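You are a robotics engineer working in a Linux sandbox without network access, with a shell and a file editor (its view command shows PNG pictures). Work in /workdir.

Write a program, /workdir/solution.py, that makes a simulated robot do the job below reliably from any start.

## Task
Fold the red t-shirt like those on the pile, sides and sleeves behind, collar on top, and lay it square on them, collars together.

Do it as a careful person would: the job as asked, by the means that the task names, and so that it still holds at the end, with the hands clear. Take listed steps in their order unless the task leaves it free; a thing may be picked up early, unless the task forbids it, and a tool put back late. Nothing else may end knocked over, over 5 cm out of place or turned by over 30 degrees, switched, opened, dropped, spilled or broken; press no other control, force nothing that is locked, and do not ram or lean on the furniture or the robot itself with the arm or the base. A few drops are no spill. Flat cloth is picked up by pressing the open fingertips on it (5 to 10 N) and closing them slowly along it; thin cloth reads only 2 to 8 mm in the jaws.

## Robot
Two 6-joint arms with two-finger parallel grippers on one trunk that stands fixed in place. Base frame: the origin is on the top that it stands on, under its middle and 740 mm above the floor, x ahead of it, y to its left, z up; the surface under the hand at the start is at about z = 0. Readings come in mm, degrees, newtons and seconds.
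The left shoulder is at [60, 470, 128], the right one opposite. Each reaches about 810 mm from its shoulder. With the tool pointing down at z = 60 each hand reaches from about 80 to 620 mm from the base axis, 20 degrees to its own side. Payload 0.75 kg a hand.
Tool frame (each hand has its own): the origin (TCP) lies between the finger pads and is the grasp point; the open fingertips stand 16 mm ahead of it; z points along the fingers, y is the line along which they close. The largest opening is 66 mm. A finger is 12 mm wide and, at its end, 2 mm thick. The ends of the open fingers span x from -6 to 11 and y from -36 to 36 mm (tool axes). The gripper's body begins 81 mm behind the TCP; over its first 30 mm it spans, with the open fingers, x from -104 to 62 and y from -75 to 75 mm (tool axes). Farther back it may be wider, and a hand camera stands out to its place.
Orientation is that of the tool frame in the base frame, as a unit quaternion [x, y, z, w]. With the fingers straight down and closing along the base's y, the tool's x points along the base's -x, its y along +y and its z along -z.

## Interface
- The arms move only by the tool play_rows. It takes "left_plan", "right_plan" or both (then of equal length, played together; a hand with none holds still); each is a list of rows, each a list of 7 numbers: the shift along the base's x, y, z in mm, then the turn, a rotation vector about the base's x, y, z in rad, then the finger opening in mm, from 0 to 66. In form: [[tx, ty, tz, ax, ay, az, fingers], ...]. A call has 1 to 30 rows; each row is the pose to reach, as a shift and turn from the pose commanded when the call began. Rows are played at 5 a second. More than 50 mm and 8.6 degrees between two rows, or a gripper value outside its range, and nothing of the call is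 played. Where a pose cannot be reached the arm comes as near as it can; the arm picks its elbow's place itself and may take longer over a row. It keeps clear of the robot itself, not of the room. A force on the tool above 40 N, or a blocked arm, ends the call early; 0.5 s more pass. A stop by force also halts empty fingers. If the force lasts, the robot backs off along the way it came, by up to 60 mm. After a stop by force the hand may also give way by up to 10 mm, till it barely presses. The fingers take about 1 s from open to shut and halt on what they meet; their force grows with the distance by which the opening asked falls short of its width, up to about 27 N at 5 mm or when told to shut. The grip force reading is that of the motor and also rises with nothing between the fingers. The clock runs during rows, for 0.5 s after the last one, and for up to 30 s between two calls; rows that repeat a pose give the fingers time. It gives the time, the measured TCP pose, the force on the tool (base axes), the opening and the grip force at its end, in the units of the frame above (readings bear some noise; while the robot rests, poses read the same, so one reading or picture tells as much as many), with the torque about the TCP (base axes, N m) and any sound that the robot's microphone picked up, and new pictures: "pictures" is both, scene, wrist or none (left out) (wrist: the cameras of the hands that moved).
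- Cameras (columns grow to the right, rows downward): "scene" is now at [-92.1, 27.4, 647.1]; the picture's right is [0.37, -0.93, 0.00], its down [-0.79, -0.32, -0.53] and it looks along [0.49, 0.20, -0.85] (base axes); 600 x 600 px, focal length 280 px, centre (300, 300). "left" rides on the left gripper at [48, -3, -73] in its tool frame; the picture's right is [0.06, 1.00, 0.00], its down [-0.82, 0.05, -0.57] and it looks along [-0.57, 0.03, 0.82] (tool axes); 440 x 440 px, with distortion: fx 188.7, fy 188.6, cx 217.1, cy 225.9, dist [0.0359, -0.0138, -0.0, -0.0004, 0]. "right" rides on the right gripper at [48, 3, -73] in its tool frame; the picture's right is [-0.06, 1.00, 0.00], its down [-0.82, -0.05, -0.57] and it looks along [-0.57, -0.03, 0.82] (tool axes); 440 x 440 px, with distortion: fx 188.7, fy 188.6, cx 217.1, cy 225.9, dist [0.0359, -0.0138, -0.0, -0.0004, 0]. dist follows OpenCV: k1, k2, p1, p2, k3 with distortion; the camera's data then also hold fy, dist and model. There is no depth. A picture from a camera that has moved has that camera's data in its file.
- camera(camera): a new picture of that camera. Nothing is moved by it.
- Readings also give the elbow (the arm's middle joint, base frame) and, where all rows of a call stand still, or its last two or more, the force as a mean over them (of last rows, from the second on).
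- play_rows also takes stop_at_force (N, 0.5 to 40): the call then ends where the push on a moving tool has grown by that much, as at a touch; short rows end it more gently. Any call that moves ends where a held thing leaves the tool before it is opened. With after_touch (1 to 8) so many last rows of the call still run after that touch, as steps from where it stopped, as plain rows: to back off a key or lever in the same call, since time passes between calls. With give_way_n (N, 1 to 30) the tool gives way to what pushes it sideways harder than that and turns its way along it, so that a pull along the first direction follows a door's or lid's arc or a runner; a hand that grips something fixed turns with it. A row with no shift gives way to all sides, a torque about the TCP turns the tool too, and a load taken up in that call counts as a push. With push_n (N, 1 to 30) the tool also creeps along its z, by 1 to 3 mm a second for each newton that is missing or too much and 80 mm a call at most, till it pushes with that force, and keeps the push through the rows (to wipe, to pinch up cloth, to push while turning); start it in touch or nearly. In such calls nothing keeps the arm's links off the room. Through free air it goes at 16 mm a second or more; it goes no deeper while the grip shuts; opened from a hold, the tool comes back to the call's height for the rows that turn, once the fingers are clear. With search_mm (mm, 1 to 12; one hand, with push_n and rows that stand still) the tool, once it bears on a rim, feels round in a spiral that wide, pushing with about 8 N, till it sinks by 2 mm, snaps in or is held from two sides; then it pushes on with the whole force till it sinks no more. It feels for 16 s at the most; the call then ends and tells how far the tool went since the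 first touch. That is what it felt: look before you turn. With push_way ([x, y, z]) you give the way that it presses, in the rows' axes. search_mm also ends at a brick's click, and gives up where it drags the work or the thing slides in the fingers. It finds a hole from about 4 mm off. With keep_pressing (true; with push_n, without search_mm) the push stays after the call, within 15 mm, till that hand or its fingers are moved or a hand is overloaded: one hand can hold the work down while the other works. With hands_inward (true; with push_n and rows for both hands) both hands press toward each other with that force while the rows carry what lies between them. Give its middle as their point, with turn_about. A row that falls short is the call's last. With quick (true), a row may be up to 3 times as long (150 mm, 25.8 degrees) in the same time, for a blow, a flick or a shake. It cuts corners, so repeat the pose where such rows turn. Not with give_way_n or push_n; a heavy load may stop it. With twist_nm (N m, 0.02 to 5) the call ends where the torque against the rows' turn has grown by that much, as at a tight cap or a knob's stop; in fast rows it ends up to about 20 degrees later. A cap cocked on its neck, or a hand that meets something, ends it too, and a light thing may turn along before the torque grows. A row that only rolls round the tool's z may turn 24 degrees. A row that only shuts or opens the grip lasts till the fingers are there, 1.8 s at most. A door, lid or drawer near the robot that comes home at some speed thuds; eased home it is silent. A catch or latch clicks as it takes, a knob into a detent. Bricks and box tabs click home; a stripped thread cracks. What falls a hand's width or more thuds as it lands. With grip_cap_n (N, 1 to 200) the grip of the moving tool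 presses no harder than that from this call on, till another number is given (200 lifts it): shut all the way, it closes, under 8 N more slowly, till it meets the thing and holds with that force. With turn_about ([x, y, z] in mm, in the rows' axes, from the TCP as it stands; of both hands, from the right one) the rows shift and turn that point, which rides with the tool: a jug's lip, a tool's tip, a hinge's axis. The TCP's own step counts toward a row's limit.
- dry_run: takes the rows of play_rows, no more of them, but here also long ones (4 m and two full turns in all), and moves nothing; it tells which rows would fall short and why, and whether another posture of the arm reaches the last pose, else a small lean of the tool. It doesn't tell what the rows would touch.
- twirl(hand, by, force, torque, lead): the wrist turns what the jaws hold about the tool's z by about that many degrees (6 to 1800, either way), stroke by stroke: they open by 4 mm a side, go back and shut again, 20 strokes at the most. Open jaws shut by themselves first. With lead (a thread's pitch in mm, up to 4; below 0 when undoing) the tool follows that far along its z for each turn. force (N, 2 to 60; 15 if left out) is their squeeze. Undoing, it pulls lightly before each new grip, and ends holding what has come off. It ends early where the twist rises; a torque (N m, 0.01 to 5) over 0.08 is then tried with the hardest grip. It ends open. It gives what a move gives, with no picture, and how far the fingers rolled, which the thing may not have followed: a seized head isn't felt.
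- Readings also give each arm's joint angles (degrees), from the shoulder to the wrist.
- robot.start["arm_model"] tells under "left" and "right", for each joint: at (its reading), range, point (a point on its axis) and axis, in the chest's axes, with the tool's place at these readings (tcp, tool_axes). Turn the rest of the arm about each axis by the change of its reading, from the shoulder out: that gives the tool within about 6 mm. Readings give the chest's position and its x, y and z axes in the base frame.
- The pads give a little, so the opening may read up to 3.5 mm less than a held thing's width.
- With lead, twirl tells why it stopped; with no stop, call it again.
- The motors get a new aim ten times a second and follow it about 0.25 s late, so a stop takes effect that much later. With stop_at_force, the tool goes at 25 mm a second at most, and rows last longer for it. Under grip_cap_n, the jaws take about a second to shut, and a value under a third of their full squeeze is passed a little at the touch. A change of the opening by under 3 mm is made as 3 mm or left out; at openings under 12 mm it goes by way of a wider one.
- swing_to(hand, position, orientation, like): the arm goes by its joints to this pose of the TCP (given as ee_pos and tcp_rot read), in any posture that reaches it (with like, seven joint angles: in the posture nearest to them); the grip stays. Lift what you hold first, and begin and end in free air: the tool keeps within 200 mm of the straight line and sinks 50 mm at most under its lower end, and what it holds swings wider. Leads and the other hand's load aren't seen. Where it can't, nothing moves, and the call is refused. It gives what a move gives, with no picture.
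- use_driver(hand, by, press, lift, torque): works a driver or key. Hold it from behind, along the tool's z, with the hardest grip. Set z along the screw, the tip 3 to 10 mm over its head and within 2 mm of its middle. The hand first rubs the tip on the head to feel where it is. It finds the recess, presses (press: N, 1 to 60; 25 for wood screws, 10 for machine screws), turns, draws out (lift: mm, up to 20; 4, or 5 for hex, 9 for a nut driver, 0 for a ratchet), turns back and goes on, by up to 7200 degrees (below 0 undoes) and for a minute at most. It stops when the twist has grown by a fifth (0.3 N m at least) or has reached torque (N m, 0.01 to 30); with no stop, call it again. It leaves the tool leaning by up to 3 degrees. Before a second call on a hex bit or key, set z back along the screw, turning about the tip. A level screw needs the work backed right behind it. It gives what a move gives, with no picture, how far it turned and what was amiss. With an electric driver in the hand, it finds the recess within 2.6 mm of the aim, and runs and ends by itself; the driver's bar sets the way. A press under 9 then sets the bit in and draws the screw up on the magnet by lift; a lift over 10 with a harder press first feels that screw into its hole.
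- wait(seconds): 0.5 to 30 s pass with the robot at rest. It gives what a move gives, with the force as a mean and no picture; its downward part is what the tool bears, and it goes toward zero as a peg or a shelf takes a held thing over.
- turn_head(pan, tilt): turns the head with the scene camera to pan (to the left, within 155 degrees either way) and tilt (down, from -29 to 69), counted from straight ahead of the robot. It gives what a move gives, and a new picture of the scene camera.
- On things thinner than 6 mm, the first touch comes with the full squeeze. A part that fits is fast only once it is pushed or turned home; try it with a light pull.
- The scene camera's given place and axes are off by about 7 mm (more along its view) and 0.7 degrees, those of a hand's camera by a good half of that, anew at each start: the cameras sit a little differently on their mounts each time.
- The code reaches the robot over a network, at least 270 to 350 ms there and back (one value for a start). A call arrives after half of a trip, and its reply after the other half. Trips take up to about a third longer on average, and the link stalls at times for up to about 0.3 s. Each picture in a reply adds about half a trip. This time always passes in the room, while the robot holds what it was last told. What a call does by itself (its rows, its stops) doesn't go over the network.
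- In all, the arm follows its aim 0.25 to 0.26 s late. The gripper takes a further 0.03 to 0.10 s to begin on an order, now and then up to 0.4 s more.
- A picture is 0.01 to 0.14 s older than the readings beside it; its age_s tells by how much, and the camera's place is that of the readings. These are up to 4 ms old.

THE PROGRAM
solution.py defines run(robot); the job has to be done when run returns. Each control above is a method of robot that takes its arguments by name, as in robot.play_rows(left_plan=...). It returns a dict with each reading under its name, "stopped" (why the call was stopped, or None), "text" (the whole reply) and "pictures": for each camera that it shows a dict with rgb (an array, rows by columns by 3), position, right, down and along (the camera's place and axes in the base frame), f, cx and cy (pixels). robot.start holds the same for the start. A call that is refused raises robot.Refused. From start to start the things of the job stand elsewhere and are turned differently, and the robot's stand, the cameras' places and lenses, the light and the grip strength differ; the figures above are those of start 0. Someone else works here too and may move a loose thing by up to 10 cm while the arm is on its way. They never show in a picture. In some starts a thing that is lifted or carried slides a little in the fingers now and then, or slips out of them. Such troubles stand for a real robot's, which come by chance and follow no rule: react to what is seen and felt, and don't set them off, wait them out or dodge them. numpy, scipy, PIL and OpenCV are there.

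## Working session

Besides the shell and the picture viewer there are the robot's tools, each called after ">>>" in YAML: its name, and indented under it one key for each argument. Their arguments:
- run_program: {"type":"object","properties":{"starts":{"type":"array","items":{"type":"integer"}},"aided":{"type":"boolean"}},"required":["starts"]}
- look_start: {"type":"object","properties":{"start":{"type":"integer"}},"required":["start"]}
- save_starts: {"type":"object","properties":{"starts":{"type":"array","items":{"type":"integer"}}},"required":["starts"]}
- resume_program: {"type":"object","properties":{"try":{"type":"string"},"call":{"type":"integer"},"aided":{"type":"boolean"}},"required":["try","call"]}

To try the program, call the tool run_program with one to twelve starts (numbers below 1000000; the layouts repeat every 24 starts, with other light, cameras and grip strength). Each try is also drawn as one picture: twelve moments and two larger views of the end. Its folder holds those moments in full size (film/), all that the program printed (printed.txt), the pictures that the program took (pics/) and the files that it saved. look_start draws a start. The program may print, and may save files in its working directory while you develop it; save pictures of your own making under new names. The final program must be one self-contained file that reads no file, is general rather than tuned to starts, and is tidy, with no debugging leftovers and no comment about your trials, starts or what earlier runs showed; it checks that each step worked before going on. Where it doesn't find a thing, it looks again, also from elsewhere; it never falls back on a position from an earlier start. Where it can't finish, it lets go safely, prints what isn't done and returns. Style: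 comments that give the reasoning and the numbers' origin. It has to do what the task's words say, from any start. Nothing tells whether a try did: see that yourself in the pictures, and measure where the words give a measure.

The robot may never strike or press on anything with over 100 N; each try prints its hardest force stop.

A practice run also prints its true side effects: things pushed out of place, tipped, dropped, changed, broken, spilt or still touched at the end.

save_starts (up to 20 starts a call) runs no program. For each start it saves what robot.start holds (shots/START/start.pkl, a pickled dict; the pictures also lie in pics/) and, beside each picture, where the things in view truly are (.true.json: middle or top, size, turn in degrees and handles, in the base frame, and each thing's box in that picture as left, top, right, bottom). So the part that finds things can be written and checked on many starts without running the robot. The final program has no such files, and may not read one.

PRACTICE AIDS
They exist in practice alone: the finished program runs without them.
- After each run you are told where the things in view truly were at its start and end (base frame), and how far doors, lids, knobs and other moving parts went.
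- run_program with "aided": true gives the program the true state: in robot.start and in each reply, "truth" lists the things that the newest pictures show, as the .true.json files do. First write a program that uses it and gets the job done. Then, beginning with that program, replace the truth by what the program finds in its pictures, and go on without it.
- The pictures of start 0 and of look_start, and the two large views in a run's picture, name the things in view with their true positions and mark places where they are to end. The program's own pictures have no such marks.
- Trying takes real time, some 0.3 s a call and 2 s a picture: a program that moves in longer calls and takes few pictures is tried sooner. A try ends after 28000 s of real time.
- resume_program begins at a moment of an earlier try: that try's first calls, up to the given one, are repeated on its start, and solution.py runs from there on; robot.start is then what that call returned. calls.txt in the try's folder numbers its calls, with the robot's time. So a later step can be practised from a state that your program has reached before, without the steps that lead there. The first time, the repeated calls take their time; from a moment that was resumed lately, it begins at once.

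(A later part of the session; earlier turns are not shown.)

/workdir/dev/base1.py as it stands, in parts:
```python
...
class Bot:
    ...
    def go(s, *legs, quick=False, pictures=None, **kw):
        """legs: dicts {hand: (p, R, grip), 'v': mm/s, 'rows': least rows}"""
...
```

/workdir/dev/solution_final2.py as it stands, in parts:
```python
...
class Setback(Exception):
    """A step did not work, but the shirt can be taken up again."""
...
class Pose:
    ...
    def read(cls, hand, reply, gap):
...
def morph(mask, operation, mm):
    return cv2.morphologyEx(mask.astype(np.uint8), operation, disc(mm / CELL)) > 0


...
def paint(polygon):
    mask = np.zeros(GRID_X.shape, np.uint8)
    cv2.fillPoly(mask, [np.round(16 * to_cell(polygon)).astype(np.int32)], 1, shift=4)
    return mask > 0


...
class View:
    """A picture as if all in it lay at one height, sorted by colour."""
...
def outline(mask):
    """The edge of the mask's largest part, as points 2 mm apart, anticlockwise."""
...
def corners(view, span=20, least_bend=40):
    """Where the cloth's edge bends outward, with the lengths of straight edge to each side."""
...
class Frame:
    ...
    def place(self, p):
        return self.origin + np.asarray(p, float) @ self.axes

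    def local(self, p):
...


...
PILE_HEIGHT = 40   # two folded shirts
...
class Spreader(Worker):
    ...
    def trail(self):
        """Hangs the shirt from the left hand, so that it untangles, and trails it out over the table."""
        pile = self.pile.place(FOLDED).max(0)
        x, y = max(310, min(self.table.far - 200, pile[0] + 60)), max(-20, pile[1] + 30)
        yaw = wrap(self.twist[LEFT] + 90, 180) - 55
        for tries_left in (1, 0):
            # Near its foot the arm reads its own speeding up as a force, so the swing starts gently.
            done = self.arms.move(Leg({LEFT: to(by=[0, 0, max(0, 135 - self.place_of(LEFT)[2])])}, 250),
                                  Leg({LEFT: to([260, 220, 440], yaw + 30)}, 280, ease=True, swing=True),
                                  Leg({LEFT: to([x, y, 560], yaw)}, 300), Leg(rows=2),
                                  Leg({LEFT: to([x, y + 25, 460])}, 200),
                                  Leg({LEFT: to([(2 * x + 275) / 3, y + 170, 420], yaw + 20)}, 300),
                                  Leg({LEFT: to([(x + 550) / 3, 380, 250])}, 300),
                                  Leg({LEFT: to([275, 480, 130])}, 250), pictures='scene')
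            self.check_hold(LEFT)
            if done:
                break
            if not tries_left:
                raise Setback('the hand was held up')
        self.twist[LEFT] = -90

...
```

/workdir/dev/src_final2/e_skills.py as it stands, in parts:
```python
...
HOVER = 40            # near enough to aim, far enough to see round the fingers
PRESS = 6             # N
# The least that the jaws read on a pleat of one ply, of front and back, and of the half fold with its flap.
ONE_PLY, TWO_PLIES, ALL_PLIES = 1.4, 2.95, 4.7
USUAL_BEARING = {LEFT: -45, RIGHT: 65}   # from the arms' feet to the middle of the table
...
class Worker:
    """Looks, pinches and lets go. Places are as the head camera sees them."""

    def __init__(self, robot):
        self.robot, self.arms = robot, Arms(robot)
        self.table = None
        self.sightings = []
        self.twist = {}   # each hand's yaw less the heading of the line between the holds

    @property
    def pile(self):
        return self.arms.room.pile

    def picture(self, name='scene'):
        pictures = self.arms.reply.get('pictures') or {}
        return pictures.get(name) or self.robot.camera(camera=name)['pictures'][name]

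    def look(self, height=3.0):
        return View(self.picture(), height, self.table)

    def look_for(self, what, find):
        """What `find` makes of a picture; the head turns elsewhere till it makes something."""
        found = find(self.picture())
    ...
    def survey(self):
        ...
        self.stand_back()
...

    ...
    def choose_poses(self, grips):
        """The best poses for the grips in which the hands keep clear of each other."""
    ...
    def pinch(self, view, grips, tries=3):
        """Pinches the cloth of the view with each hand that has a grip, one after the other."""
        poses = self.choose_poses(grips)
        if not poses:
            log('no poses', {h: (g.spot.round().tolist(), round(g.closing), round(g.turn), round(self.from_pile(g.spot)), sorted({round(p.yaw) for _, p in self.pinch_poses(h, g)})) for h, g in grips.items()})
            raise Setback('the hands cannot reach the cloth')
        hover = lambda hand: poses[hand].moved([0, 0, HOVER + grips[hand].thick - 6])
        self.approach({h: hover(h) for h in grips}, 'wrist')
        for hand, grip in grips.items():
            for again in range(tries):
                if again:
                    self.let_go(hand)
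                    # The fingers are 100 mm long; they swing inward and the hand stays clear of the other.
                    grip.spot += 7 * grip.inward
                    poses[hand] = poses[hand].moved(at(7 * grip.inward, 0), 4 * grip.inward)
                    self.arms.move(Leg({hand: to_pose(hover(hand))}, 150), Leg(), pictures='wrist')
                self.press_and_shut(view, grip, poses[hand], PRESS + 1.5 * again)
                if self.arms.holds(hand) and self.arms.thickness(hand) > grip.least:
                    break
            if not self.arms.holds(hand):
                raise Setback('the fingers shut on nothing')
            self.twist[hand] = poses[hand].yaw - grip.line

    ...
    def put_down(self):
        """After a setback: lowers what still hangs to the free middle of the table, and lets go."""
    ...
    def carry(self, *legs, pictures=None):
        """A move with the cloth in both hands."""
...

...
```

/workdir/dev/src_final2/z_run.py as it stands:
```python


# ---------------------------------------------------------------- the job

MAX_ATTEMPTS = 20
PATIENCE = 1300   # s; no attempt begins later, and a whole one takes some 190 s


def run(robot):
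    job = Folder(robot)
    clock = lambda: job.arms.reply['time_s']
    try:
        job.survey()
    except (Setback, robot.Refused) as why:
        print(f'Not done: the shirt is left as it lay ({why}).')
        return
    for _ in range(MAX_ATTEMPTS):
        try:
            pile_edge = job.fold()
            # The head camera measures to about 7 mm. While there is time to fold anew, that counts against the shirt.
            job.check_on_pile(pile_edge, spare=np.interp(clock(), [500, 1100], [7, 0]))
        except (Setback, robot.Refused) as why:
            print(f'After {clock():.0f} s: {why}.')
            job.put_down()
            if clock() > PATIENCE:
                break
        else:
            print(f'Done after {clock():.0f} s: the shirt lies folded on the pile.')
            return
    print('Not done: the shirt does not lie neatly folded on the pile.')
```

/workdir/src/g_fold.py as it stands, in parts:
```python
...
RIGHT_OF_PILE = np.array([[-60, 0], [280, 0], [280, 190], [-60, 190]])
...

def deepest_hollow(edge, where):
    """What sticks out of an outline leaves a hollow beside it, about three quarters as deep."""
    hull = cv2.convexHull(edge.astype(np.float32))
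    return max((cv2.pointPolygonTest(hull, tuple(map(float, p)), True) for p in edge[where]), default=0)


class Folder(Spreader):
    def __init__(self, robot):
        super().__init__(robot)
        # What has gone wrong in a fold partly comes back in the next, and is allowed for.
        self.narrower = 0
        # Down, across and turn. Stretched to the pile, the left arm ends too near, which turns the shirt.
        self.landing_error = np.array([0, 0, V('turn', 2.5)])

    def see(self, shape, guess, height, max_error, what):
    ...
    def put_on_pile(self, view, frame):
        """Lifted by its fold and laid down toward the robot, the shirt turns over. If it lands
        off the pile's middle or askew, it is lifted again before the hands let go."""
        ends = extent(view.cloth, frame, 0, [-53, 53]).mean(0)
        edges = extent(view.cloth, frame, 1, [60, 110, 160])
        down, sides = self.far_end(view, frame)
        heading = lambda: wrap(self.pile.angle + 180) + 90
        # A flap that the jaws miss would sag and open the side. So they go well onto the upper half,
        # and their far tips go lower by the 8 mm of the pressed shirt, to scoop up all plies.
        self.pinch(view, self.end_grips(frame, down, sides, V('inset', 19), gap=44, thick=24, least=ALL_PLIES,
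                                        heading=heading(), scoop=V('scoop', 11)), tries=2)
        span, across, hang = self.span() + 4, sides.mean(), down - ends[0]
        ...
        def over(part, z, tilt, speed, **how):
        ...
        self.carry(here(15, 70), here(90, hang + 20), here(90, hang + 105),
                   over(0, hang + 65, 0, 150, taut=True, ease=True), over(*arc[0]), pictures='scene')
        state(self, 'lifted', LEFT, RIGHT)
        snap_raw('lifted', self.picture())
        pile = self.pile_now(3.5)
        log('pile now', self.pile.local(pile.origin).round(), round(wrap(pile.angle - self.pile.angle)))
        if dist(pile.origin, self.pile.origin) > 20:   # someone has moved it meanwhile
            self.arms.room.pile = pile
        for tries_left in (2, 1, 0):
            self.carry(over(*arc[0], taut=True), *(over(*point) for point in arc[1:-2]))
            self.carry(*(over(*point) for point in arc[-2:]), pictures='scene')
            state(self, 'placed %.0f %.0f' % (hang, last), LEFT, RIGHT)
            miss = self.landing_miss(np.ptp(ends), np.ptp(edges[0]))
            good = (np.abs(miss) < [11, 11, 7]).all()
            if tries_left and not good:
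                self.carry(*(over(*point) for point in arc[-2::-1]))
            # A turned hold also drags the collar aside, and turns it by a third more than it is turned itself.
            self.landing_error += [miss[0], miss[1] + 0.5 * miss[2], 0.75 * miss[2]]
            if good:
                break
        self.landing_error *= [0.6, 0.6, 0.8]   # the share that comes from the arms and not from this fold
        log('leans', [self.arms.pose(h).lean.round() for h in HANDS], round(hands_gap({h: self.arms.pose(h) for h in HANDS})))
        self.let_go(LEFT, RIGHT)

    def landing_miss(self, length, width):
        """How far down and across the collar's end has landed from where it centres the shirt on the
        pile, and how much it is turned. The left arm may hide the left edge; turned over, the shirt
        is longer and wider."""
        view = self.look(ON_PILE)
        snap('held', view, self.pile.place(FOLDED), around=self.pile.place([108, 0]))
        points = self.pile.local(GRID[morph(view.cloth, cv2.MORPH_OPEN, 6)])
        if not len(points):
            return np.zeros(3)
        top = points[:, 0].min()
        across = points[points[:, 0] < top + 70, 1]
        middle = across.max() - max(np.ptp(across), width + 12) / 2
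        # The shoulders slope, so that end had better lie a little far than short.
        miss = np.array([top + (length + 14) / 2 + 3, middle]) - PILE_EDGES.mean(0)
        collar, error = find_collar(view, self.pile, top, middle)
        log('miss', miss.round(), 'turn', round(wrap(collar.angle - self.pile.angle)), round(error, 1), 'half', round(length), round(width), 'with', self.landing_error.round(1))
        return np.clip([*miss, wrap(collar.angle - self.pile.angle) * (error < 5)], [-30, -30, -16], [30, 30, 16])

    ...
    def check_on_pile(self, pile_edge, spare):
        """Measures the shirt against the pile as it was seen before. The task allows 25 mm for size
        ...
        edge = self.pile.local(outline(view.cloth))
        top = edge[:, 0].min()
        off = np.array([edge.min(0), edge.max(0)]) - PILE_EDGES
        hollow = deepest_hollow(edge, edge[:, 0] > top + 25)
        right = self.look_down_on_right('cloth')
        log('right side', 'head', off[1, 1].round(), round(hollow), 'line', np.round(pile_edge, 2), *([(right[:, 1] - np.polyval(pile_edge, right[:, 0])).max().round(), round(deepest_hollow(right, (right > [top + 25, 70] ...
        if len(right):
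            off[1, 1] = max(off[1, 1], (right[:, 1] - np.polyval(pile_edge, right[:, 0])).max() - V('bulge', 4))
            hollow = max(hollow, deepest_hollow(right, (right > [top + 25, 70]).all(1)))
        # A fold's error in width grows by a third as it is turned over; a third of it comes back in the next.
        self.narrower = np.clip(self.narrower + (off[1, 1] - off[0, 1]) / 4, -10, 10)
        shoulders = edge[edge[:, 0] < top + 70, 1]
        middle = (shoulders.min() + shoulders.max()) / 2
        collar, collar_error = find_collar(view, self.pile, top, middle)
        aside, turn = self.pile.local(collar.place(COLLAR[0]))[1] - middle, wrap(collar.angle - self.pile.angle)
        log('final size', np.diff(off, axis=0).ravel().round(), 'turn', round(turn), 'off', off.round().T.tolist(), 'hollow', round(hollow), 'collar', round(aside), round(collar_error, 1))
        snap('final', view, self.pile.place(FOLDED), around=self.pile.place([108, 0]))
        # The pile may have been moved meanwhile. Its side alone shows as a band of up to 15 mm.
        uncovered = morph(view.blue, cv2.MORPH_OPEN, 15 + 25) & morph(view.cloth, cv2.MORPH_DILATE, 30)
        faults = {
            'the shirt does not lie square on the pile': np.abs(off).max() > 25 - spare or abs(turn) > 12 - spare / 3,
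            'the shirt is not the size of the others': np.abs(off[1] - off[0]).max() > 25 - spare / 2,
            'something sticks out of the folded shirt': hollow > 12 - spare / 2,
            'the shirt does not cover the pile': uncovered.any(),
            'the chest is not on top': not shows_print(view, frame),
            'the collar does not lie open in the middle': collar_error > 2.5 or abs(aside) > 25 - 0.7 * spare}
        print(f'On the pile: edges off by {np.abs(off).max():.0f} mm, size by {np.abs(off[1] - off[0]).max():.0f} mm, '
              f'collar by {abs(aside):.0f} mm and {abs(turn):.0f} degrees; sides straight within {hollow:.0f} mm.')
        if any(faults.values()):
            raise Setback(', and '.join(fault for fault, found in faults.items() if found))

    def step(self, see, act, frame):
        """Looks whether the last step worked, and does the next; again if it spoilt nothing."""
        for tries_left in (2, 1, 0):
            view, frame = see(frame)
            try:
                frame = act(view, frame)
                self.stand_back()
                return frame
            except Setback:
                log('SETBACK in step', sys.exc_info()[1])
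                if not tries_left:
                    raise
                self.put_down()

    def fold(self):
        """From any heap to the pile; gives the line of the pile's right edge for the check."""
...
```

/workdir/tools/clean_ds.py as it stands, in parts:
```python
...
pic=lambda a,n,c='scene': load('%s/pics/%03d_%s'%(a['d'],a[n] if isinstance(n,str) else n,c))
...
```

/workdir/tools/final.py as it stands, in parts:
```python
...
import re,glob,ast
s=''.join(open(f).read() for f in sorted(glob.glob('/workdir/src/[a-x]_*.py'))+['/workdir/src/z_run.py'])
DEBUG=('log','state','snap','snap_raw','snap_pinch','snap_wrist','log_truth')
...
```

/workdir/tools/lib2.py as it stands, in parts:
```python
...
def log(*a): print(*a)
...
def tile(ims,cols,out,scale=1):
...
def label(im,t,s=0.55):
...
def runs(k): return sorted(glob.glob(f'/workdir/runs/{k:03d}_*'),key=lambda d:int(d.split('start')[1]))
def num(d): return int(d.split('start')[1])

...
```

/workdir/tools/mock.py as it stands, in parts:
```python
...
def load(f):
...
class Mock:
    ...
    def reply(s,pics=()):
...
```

View /workdir/out/b.png

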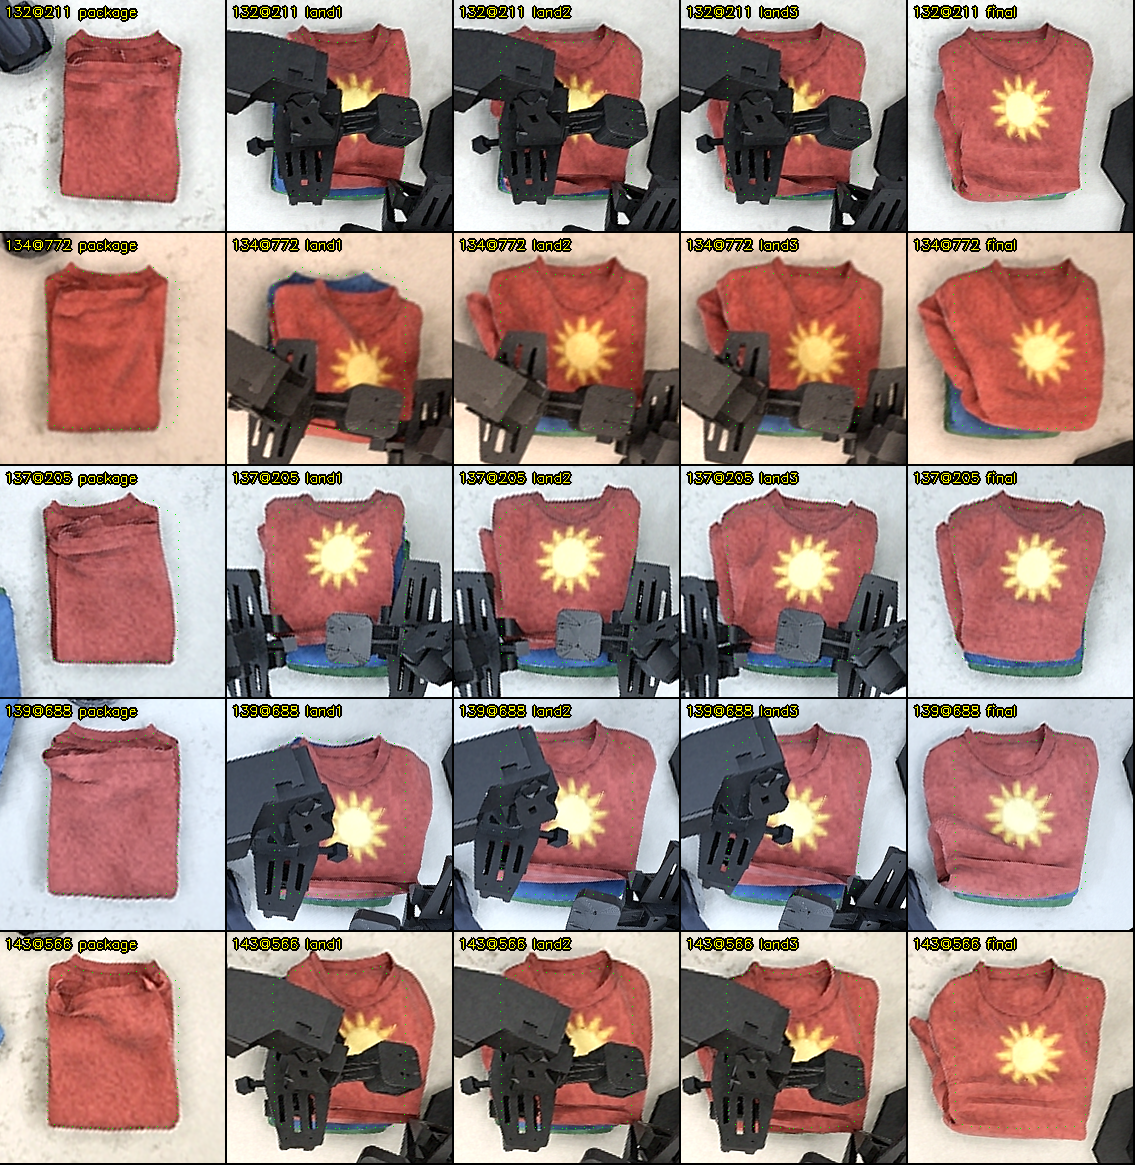

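View /workdir/out/a.png

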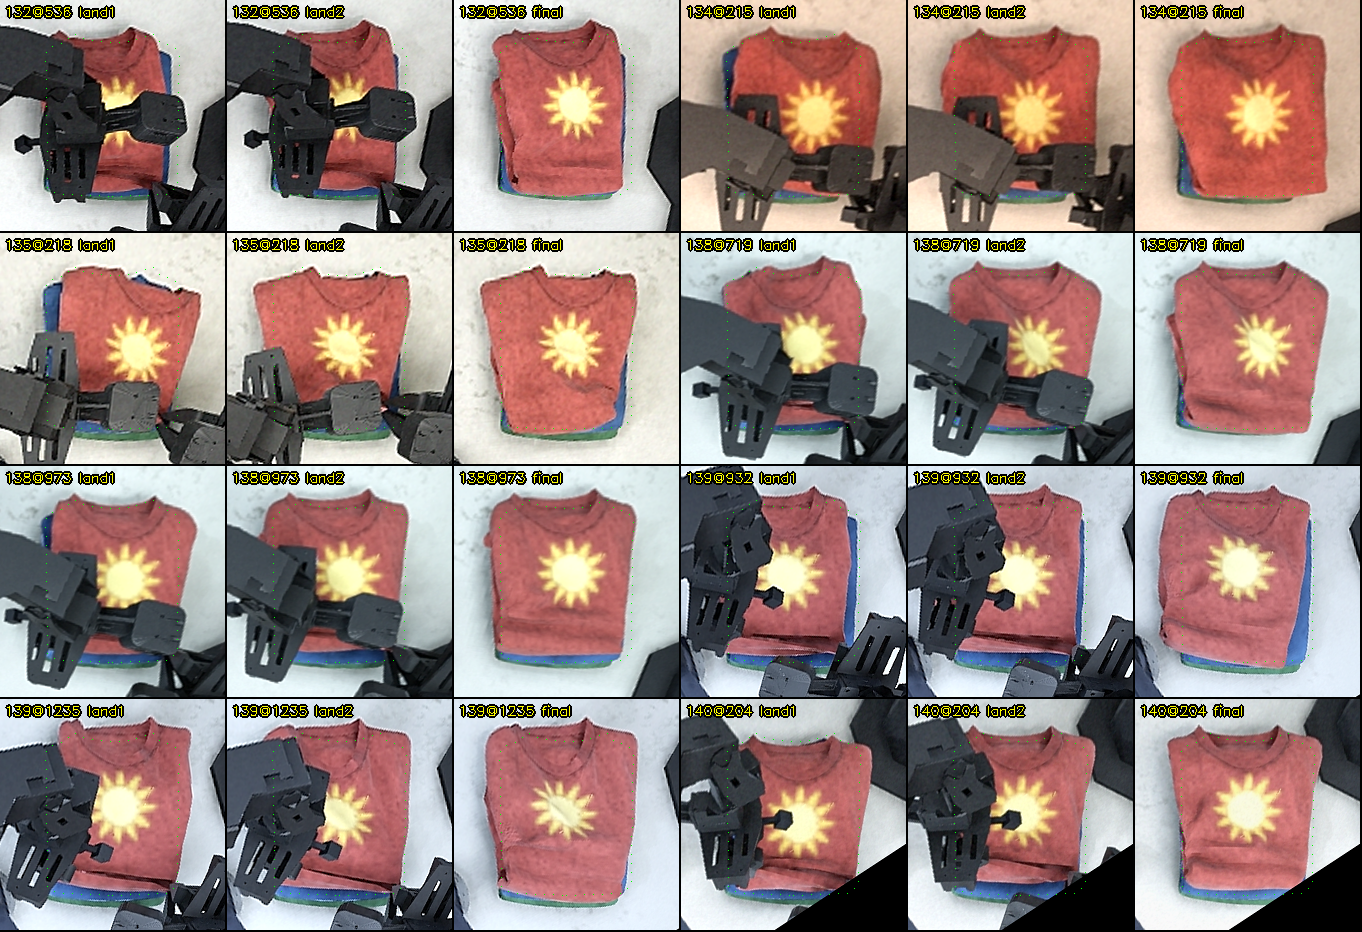

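```bash
cd /workdir && python3 - <<'E'
def sub(p,old,new):
    s=open(p).read(); assert old in s,old; open(p,'w').write(s.replace(old,new))
g='src/g_fold.py'
sub(g,"""        self.landing_error = np.array([0, 0, V('turn', 2.5)])
""","""        self.landing_error = np.array([0, 5, V('turn', 2.5)])
""")
sub(g,"""        off the pile's middle or askew, it is lifted again before the hands let go.\"\"\"
""","""        well off the pile's middle or askew, it is lifted again before the hands let go; but only
        once, as the shoulders roll out by some 12 mm with each landing.\"\"\"
""")
sub(g,"""        for tries_left in (2, 1, 0):
            self.carry(over(*arc[0], taut=True)""","""        for tries_left in (1, 0):
            self.carry(over(*arc[0], taut=True)""")
sub(g,"""            good = (np.abs(miss) < [11, 11, 7]).all()
""","""            good = (np.abs(miss) < [15, 14, 9]).all()   # leaves 10 of the 25 mm for the error in size
""")
sub(g,"max(np.ptp(across), width + 12) / 2","max(np.ptp(across), width + 20) / 2")
sub(g,"self.landing_error *= [0.6, 0.6, 0.8]","self.landing_error *= [0.5, 0.5, 0.8]")
sub(g,"""        # A fold's error in width grows by a third as it is turned over; a third of it comes back in the next.
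        self.narrower = np.clip(self.narrower + (off[1, 1] - off[0, 1]) / 4, -10, 10)
""","""        # Most of the error in width is chance; about a fifth of it comes back in the next fold.
        self.narrower = np.clip(self.narrower + (off[1, 1] - off[0, 1]) / 5, -8, 8)
""")
sub(g,"""def deepest_hollow(edge, where):
    \"\"\"What sticks out of an outline leaves a hollow beside it, about three quarters as deep.\"\"\"
    hull = cv2.convexHull(edge.astype(np.float32))
    return max((cv2.pointPolygonTest(hull, tuple(map(float, p)), True) for p in edge[where]), default=0)
""","""def deepest_hollow(edge, where):
    \"\"\"What sticks out of an outline leaves a hollow beside it, about three quarters as deep.\"\"\"
    hull = cv2.convexHull(edge.astype(np.float32))
    return max((cv2.pointPolygonTest(hull, tuple(map(float, p)), True) for p in edge[where]), default=0)


def bulge(edge):
    \"\"\"How far the right side of an outline stands out beyond the line between its corners.\"\"\"
    first, last = edge[:, 0].min(), edge[:, 0].max()
    ends = [part[np.argmax(part[:, 1])] for part in (edge[edge[:, 0] < first + 50], edge[edge[:, 0] > last - 35])]
    return (edge[:, 1] - np.interp(edge[:, 0], *np.transpose(ends))).max()
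""")
sub(g,"""            hollow = max(hollow, deepest_hollow(right, (right > [top + 25, 70]).all(1)))
""","""            hollow = max(hollow, deepest_hollow(right, (right > [top + 25, 70]).all(1)), 0.8 * bulge(right))
""")
sub(g,"""np.abs(off[1] - off[0]).max() > 25 - spare / 2,""","""np.abs(off[1] - off[0]).max() > 25 - 0.8 * spare,""")
sub(g,"""abs(aside) > 25 - 0.7 * spare}""","""abs(aside) > 25 - spare}""")
e='src/e_skills.py'
sub(e,"""PRESS = 6             # N
""","""PRESS = 6             # N
TIME_LIMIT = 700      # s; no pinch begins later. One whole fold takes some 190 s.
""")
sub(e,"""    def picture(self, name='scene'):
""","""    @property
    def time(self):
        return self.arms.reply['time_s']

    def picture(self, name='scene'):
""")
sub(e,"""        poses = self.choose_poses(grips)
        if not poses:
            log(""","""        if self.time > TIME_LIMIT:
            raise Setback('the time is up')
        poses = self.choose_poses(grips)
        if not poses:
            log(""")
sub(g,"""                if not tries_left:
                    raise
                self.put_down()""","""                if not tries_left or self.time > TIME_LIMIT:
                    raise
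                self.put_down()""")
open('src/z_run.py','w').write('''

# ---------------------------------------------------------------- the job

MAX_ATTEMPTS = 25


def run(robot):
    job = Folder(robot)
    try:
        job.survey()
    except (Setback, robot.Refused) as why:
        print(f'Not done: the shirt is left as it lay ({why}).')
        return
    for _ in range(MAX_ATTEMPTS):
        try:
            pile_edge = job.fold()
            # Shirt and pile are compared to about 4 mm. That counts against the shirt, till several folds have failed.
            job.check_on_pile(pile_edge, spare=np.interp(job.time, [700, 1500], [4, 0]))
        except (Setback, robot.Refused) as why:
            print(f'After {job.time:.0f} s: {why}.')
            job.put_down()
            if job.time > TIME_LIMIT:
                break
        else:
            print(f'Done after {job.time:.0f} s: the shirt lies folded on the pile.')
            return
    print('Not done: the shirt does not lie neatly folded on the pile.')
''')
E
head -5 tools/lib2.py; cat src/z_exp.py | head -30
tools/build.sh z_exp.py >/dev/null
cat > tools/bulges.py <<'E'
exec(open('/workdir/tools/clean_ds.py').read())
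A=pickle.load(open('/tmp/A.pkl','rb'))
for a in A:
    n=min(int(os.path.basename(f)[:3]) for f in glob.glob(a['d']+'/pics/*_right.json') if int(os.path.basename(f)[:3])>a['final'])
    v=View(pic(a,n,'right'),PILE_HEIGHT,a['table']); e=a['pile'].local(outline(morph(v.cloth,cv2.MORPH_OPEN,6)&paint(a['pile'].place(RIGHT_OF_PILE))))
    print(a['name'].ljust(9),'bulge',round(bulge(e)),'|',a['line'][:75])
E
python3 tools/bulges.py; (SLOT=0 timeout 300 python3 tools/mock.py 670 255 -141 -9 2>&1 | tail -5)
```

```text
import json,glob,sys,os,pickle
def log(*a): print(*a)
for _f in sorted(glob.glob('/workdir/src/[a-y]_*.py')): exec(compile(open(_f).read(),_f,'exec'))
def load(f):
    f=f[:-4] if f.endswith('.png') else f


MAX_ATTEMPTS, HARD_STOP = 5, 250


def run(robot):
    job = Folder(robot)
    setup(job)
    job.survey()
    try:
        for attempt in range(MAX_ATTEMPTS):
            key = KEY + attempt
            VARIANT.update(globals().get('FORCE', {}))
            log('ATTEMPT', attempt, VARIANT)
            try:
                job.check_on_pile(job.fold(), 7)
                log('DONE'); print('done', job.arms.reply['time_s'], attempt, end='; ')
                return
            except Setback as why:
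                log('SETBACK', why)
                print(why, round(job.arms.reply['time_s']), end='; ')
                if 'FINAL' in VARIANT or any('see the shirt on the pile' in l for l in LOG): return
                job.put_down()
    except TimeoutError:
        print('time')
132@211   bulge 2 | edges off by 21, size by 23, collar by 7 and 3 degrees; within 10.  does no
132@536   bulge 5 | edges off by 19, size by 12, collar by 3 and 6 degrees; within 9.  does not
132@846   bulge 13 | edges off by 10, size by 19, collar by 2 and 3 degrees; within 8.  lies fol
133@187   bulge 0 | edges off by 10, size by 8, collar by 13 and 2 degrees; within 7.  lies fol
134@215   bulge 0 | edges off by 12, size by 23, collar by 5 and 4 degrees; within 6.  is not t
134@772   bulge 3 | edges off by 37, size by 60, collar by 5 and 3 degrees; within 27.  does no
135@218   bulge 7 | edges off by 20, size by 18, collar by 19 and 1 degrees; within 4.  does no
135@692   bulge 0 | edges off by 13, size by 13, collar by 19 and 2 degrees; within 9.  lies fo
136@363   bulge 3 | edges off by 15, size by 16, collar by 9 and 6 degrees; within 5.  lies fol
137@205   bulge 6 | edges off by 19, size by 36, collar by 26 and 6 degrees; within 4.  does no
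137@497   bulge 5 | edges off by 20, size by 22, collar by 9 and 0 degrees; within 6.  does not
137@1087  bulge 2 | edges off by 12, size by 5, collar by 13 and 0 degrees; within 5.  lies fol
138@200   bulge 12 | edges off by 12, size by 4, collar by 25 and 5 degrees; within 6.  the coll
138@719   bulge 3 | edges off by 13, size by 25, collar by 8 and 1 degrees; within 10.  is not 
138@973   bulge 1 | edges off by 16, size by 12, collar by 8 and 2 degrees; within 7.  lies fol
139@688   bulge 5 | edges off by 36, size by 43, collar by 8 and 3 degrees; within 4.  does not
139@932   bulge 4 | edges off by 25, size by 16, collar by 1 and 2 degrees; within 5.  does not
139@1235  bulge 4 | edges off by 15, size by 20, collar by 20 and 3 degrees; within 4.  lies fo
140@204   bulge 0 | edges off by 14, size by 16, collar by 9 and 2 degrees; within 6.  lies fol
141@191   bulge 5 | edges off by 19, size by 15, collar by 4 and 0 degrees; within 6.  does not
141@770   bulge 19 | edges off by 19, size by 9, collar by 6 and 0 degrees; within 10.  lies fol
142@192   bulge 3 | edges off by 11, size by 5, collar by 18 and 4 degrees; within 7.  lies fol
143@274   bulge 6 | edges off by 25, size by 29, collar by 11 and 1 degrees; within 5.  does no
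143@566   bulge 3 | edges off by 53, size by 71, collar by 4 and 2 degrees; within 15.  does no
143@998   bulge 2 | edges off by 14, size by 24, collar by 19 and 2 degrees; within 8.  lies fo
162.3 #65 right side head 2.0 3 line [-2.000e-02  8.811e+01] 4.0 2
162.3 #65 final size [-5. -3.] turn -2 off [[5.0, -0.0], [4.0, 2.0]] hollow 3 collar 2 0.5
162.3 #65 SETBACK the chest is not on top

cpu 9.695150375366211
```

```bash
cd /workdir && cat tools/seq.py | head -20; cat > tools/attime.py <<'E'
# usage: attime.py RUN start:time ... : the head pictures nearest before those times (pictures are counted along the calls)
exec(open('/workdir/tools/lib2.py').read())
ims=[]
for spec in sys.argv[2:]:
    k,t=spec.split(':'); d=[d for d in runs(int(sys.argv[1])) if num(d)==int(k)][0]
    F=sorted(glob.glob(d+'/pics/*_scene.json')); J=json.load(open(F[3]))
    if spec==sys.argv[2]: print(J.keys())
    calls=[float(l.split()[1]) for l in open(d+'/calls.txt')]
    last=int(os.path.basename(sorted(glob.glob(d+'/pics/*.json'))[-1])[:3])
    n=np.searchsorted(calls,float(t))*last/len(calls)
    i=int(np.argmin([abs(int(os.path.basename(f)[:3])-n) for f in F]))
    for f in F[max(0,i-2):i+2]: ims.append(label(cv2.resize(load(f[:-5])['rgb'][60:480,60:560],None,fx=.7,fy=.7,interpolation=cv2.INTER_AREA),k+' '+os.path.basename(f)[:3]))
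tile(ims,4,'/workdir/out/a.png')
E
python3 tools/attime.py 27 137:572 137:663 135:286 143:290
```

```text
# usage: seq.py RUN start a b cols : scene pictures a..b
exec(open('/workdir/tools/lib2.py').read())
k,s,a,b,cols=map(int,sys.argv[1:6]); d='/workdir/runs/%03d_start%d'%(k,s); ims=[]
F=sorted(glob.glob(d+'/pics/*.png'))
for i,f in enumerate(F):
    n=int(os.path.basename(f)[:3])
    if a<=n<=b and 'scene' in f:
        nxt=''
        for g in F[i+1:]:
            if 'scene' in g: break
            nxt+=os.path.basename(g)[4].upper()
        ims.append(label(load(f)['rgb'][190:440,130:480],'%d %s'%(n,nxt)))
tile(ims,cols,'/workdir/out/a.png',float(sys.argv[6]) if len(sys.argv)>6 else 0.8)
dict_keys(['position', 'right', 'down', 'along', 'f', 'cx', 'cy', 'age_s'])
```

View /workdir/out/a.png

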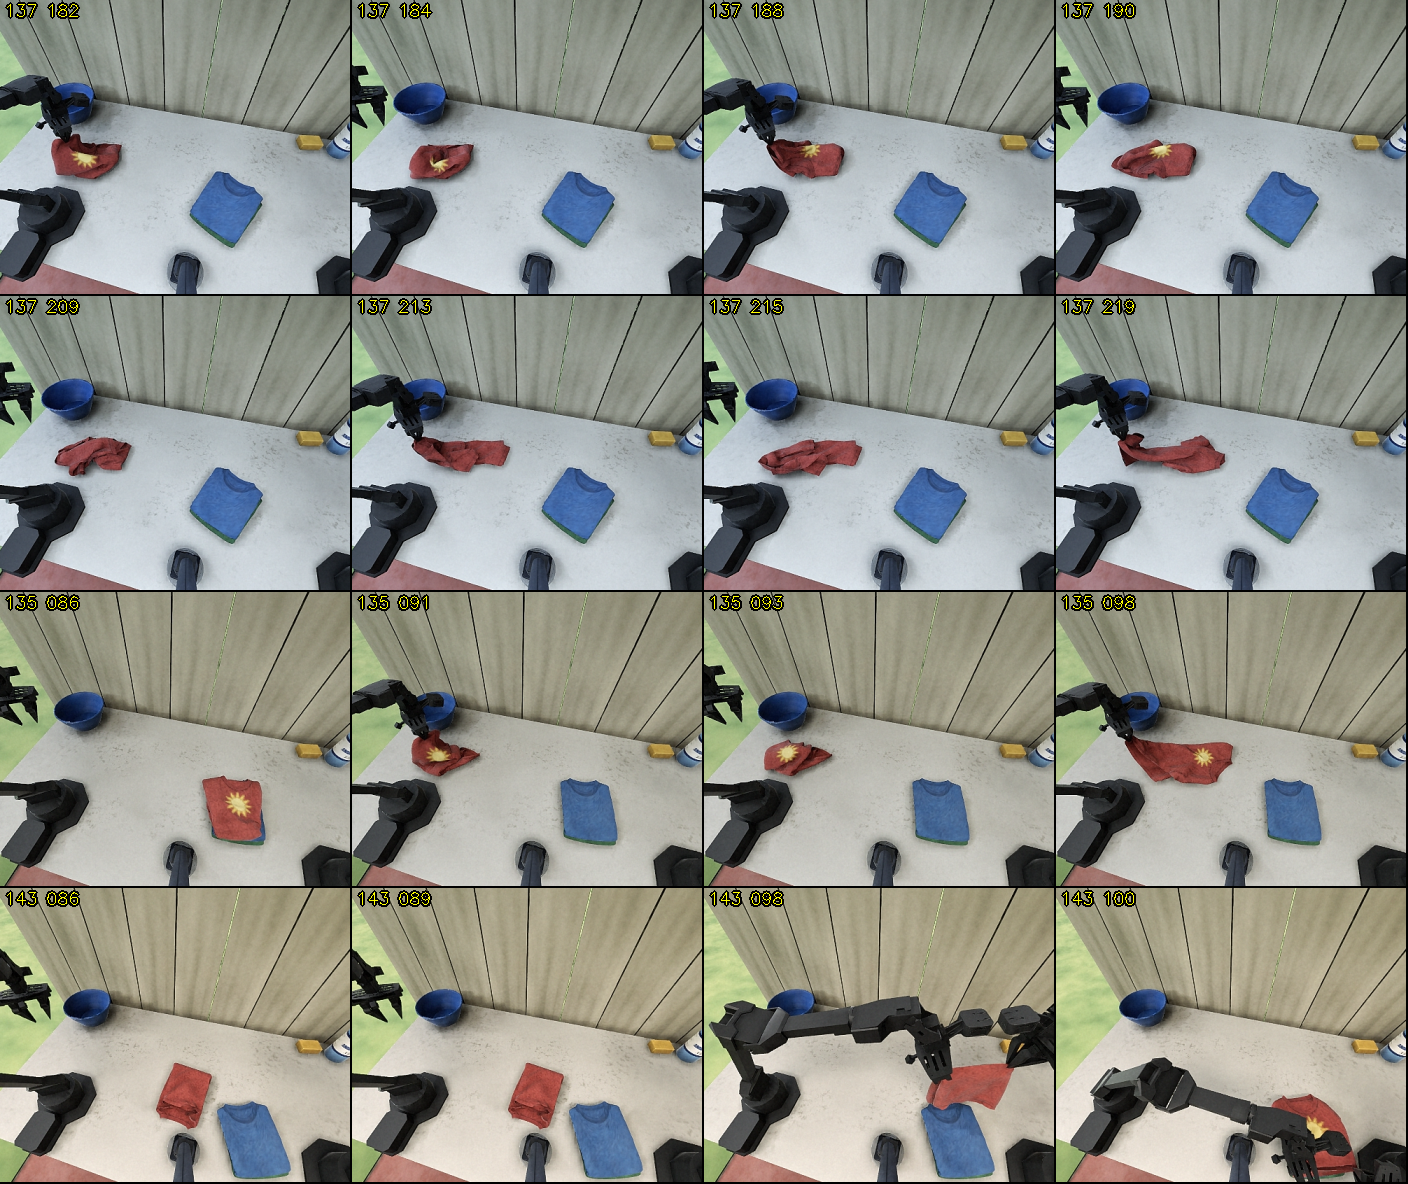

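```bash
cd /workdir && sed -i 's/^TIME_LIMIT = 700 /TIME_LIMIT = 730 /' src/e_skills.py && python3 tools/final.py && cp solution.py dev/solution_final3.py && rm -rf dev/src_final3 && cp -r src dev/src_final3 && diff dev/solution_final2.py solution.py; python3 - <<'E'
import builtins,symtable
s=open('/workdir/solution.py').read()
t=symtable.symtable(s,'s','exec')
top={x.get_name() for x in t.get_symbols() if x.is_assigned() or x.is_imported() or x.is_namespace()}
def walk(t):
    for x in t.get_symbols():
        if x.is_referenced() and (x.is_global() or t.get_type()=='module') and x.get_name() not in top and not hasattr(builtins,x.get_name()): print('undefined',x.get_name())
    for c in t.get_children(): walk(c)
walk(t); print('names ok')
E
grep -n "self\.time\b" solution.py; (SLOT=0 timeout 300 python3 tools/mock.py 670 255 -141 -9 2>&1 | tail -6)
```

```text
1503 lines, longest 123
628a629
> TIME_LIMIT = 730      # s; no pinch begins later. One whole fold takes some 190 s.
671a673,676
>     @property
>     def time(self):
>         return self.arms.reply['time_s']
> 
790a796,797
>         if self.time > TIME_LIMIT:
>             raise Setback('the time is up')
1142a1150,1156
> def bulge(edge):
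>     """How far the right side of an outline stands out beyond the line between its corners."""
>     first, last = edge[:, 0].min(), edge[:, 0].max()
>     ends = [part[np.argmax(part[:, 1])] for part in (edge[edge[:, 0] < first + 50], edge[edge[:, 0] > last - 35])]
>     return (edge[:, 1] - np.interp(edge[:, 0], *np.transpose(ends))).max()
> 
> 
1149c1163
<         self.landing_error = np.array([0, 0, 2.5])
---
>         self.landing_error = np.array([0, 5, 2.5])
1325c1339,1340
<         off the pile's middle or askew, it is lifted again before the hands let go."""
---
>         well off the pile's middle or askew, it is lifted again before the hands let go; but only
>         once, as the shoulders roll out by some 12 mm with each landing."""
1352c1367
<         for tries_left in (2, 1, 0):
---
>         for tries_left in (1, 0):
1356c1371
<             good = (np.abs(miss) < [11, 11, 7]).all()
---
>             good = (np.abs(miss) < [15, 14, 9]).all()   # leaves 10 of the 25 mm for the error in size
1363c1378
<         self.landing_error *= [0.6, 0.6, 0.8]   # the share that comes from the arms and not from this fold
---
>         self.landing_error *= [0.5, 0.5, 0.8]   # the share that comes from the arms and not from this fold
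1376c1391
<         middle = across.max() - max(np.ptp(across), width + 12) / 2
---
>         middle = across.max() - max(np.ptp(across), width + 20) / 2
1412,1414c1427,1429
<             hollow = max(hollow, deepest_hollow(right, (right > [top + 25, 70]).all(1)))
<         # A fold's error in width grows by a third as it is turned over; a third of it comes back in the next.
<         self.narrower = np.clip(self.narrower + (off[1, 1] - off[0, 1]) / 4, -10, 10)
---
>             hollow = max(hollow, deepest_hollow(right, (right > [top + 25, 70]).all(1)), 0.8 * bulge(right))
>         # Most of the error in width is chance; about a fifth of it comes back in the next fold.
>         self.narrower = np.clip(self.narrower + (off[1, 1] - off[0, 1]) / 5, -8, 8)
1423c1438
<             'the shirt is not the size of the others': np.abs(off[1] - off[0]).max() > 25 - spare / 2,
---
>             'the shirt is not the size of the others': np.abs(off[1] - off[0]).max() > 25 - 0.8 * spare,
1427c1442
<             'the collar does not lie open in the middle': collar_error > 2.5 or abs(aside) > 25 - 0.7 * spare}
---
>             'the collar does not lie open in the middle': collar_error > 2.5 or abs(aside) > 25 - spare}
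1442c1457
<                 if not tries_left:
---
>                 if not tries_left or self.time > TIME_LIMIT:
1464,1465c1479
< MAX_ATTEMPTS = 20
< PATIENCE = 1300   # s; no attempt begins later, and a whole one takes some 190 s
---
> MAX_ATTEMPTS = 25
1470d1483
<     clock = lambda: job.arms.reply['time_s']
1479,1480c1492,1493
<             # The head camera measures to about 7 mm. While there is time to fold anew, that counts against the shirt.
<             job.check_on_pile(pile_edge, spare=np.interp(clock(), [500, 1100], [7, 0]))
---
>             # Shirt and pile are compared to about 4 mm. That counts against the shirt, till several folds have failed.
>             job.check_on_pile(pile_edge, spare=np.interp(job.time, [700, 1500], [4, 0]))
1482c1495
<             print(f'After {clock():.0f} s: {why}.')
---
>             print(f'After {job.time:.0f} s: {why}.')
1484c1497
<             if clock() > PATIENCE:
---
>             if job.time > TIME_LIMIT:
1487c1500
<             print(f'Done after {clock():.0f} s: the shirt lies folded on the pile.')
---
>             print(f'Done after {job.time:.0f} s: the shirt lies folded on the pile.')
names ok
796:        if self.time > TIME_LIMIT:
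1457:                if not tries_left or self.time > TIME_LIMIT:
Traceback (most recent call last):
  File "/workdir/tools/mock.py", line 77, in <module>
    m=Mock(); st=S['state']; N=[0]
                 ~^^^^^^^^^
KeyError: 'state'
```

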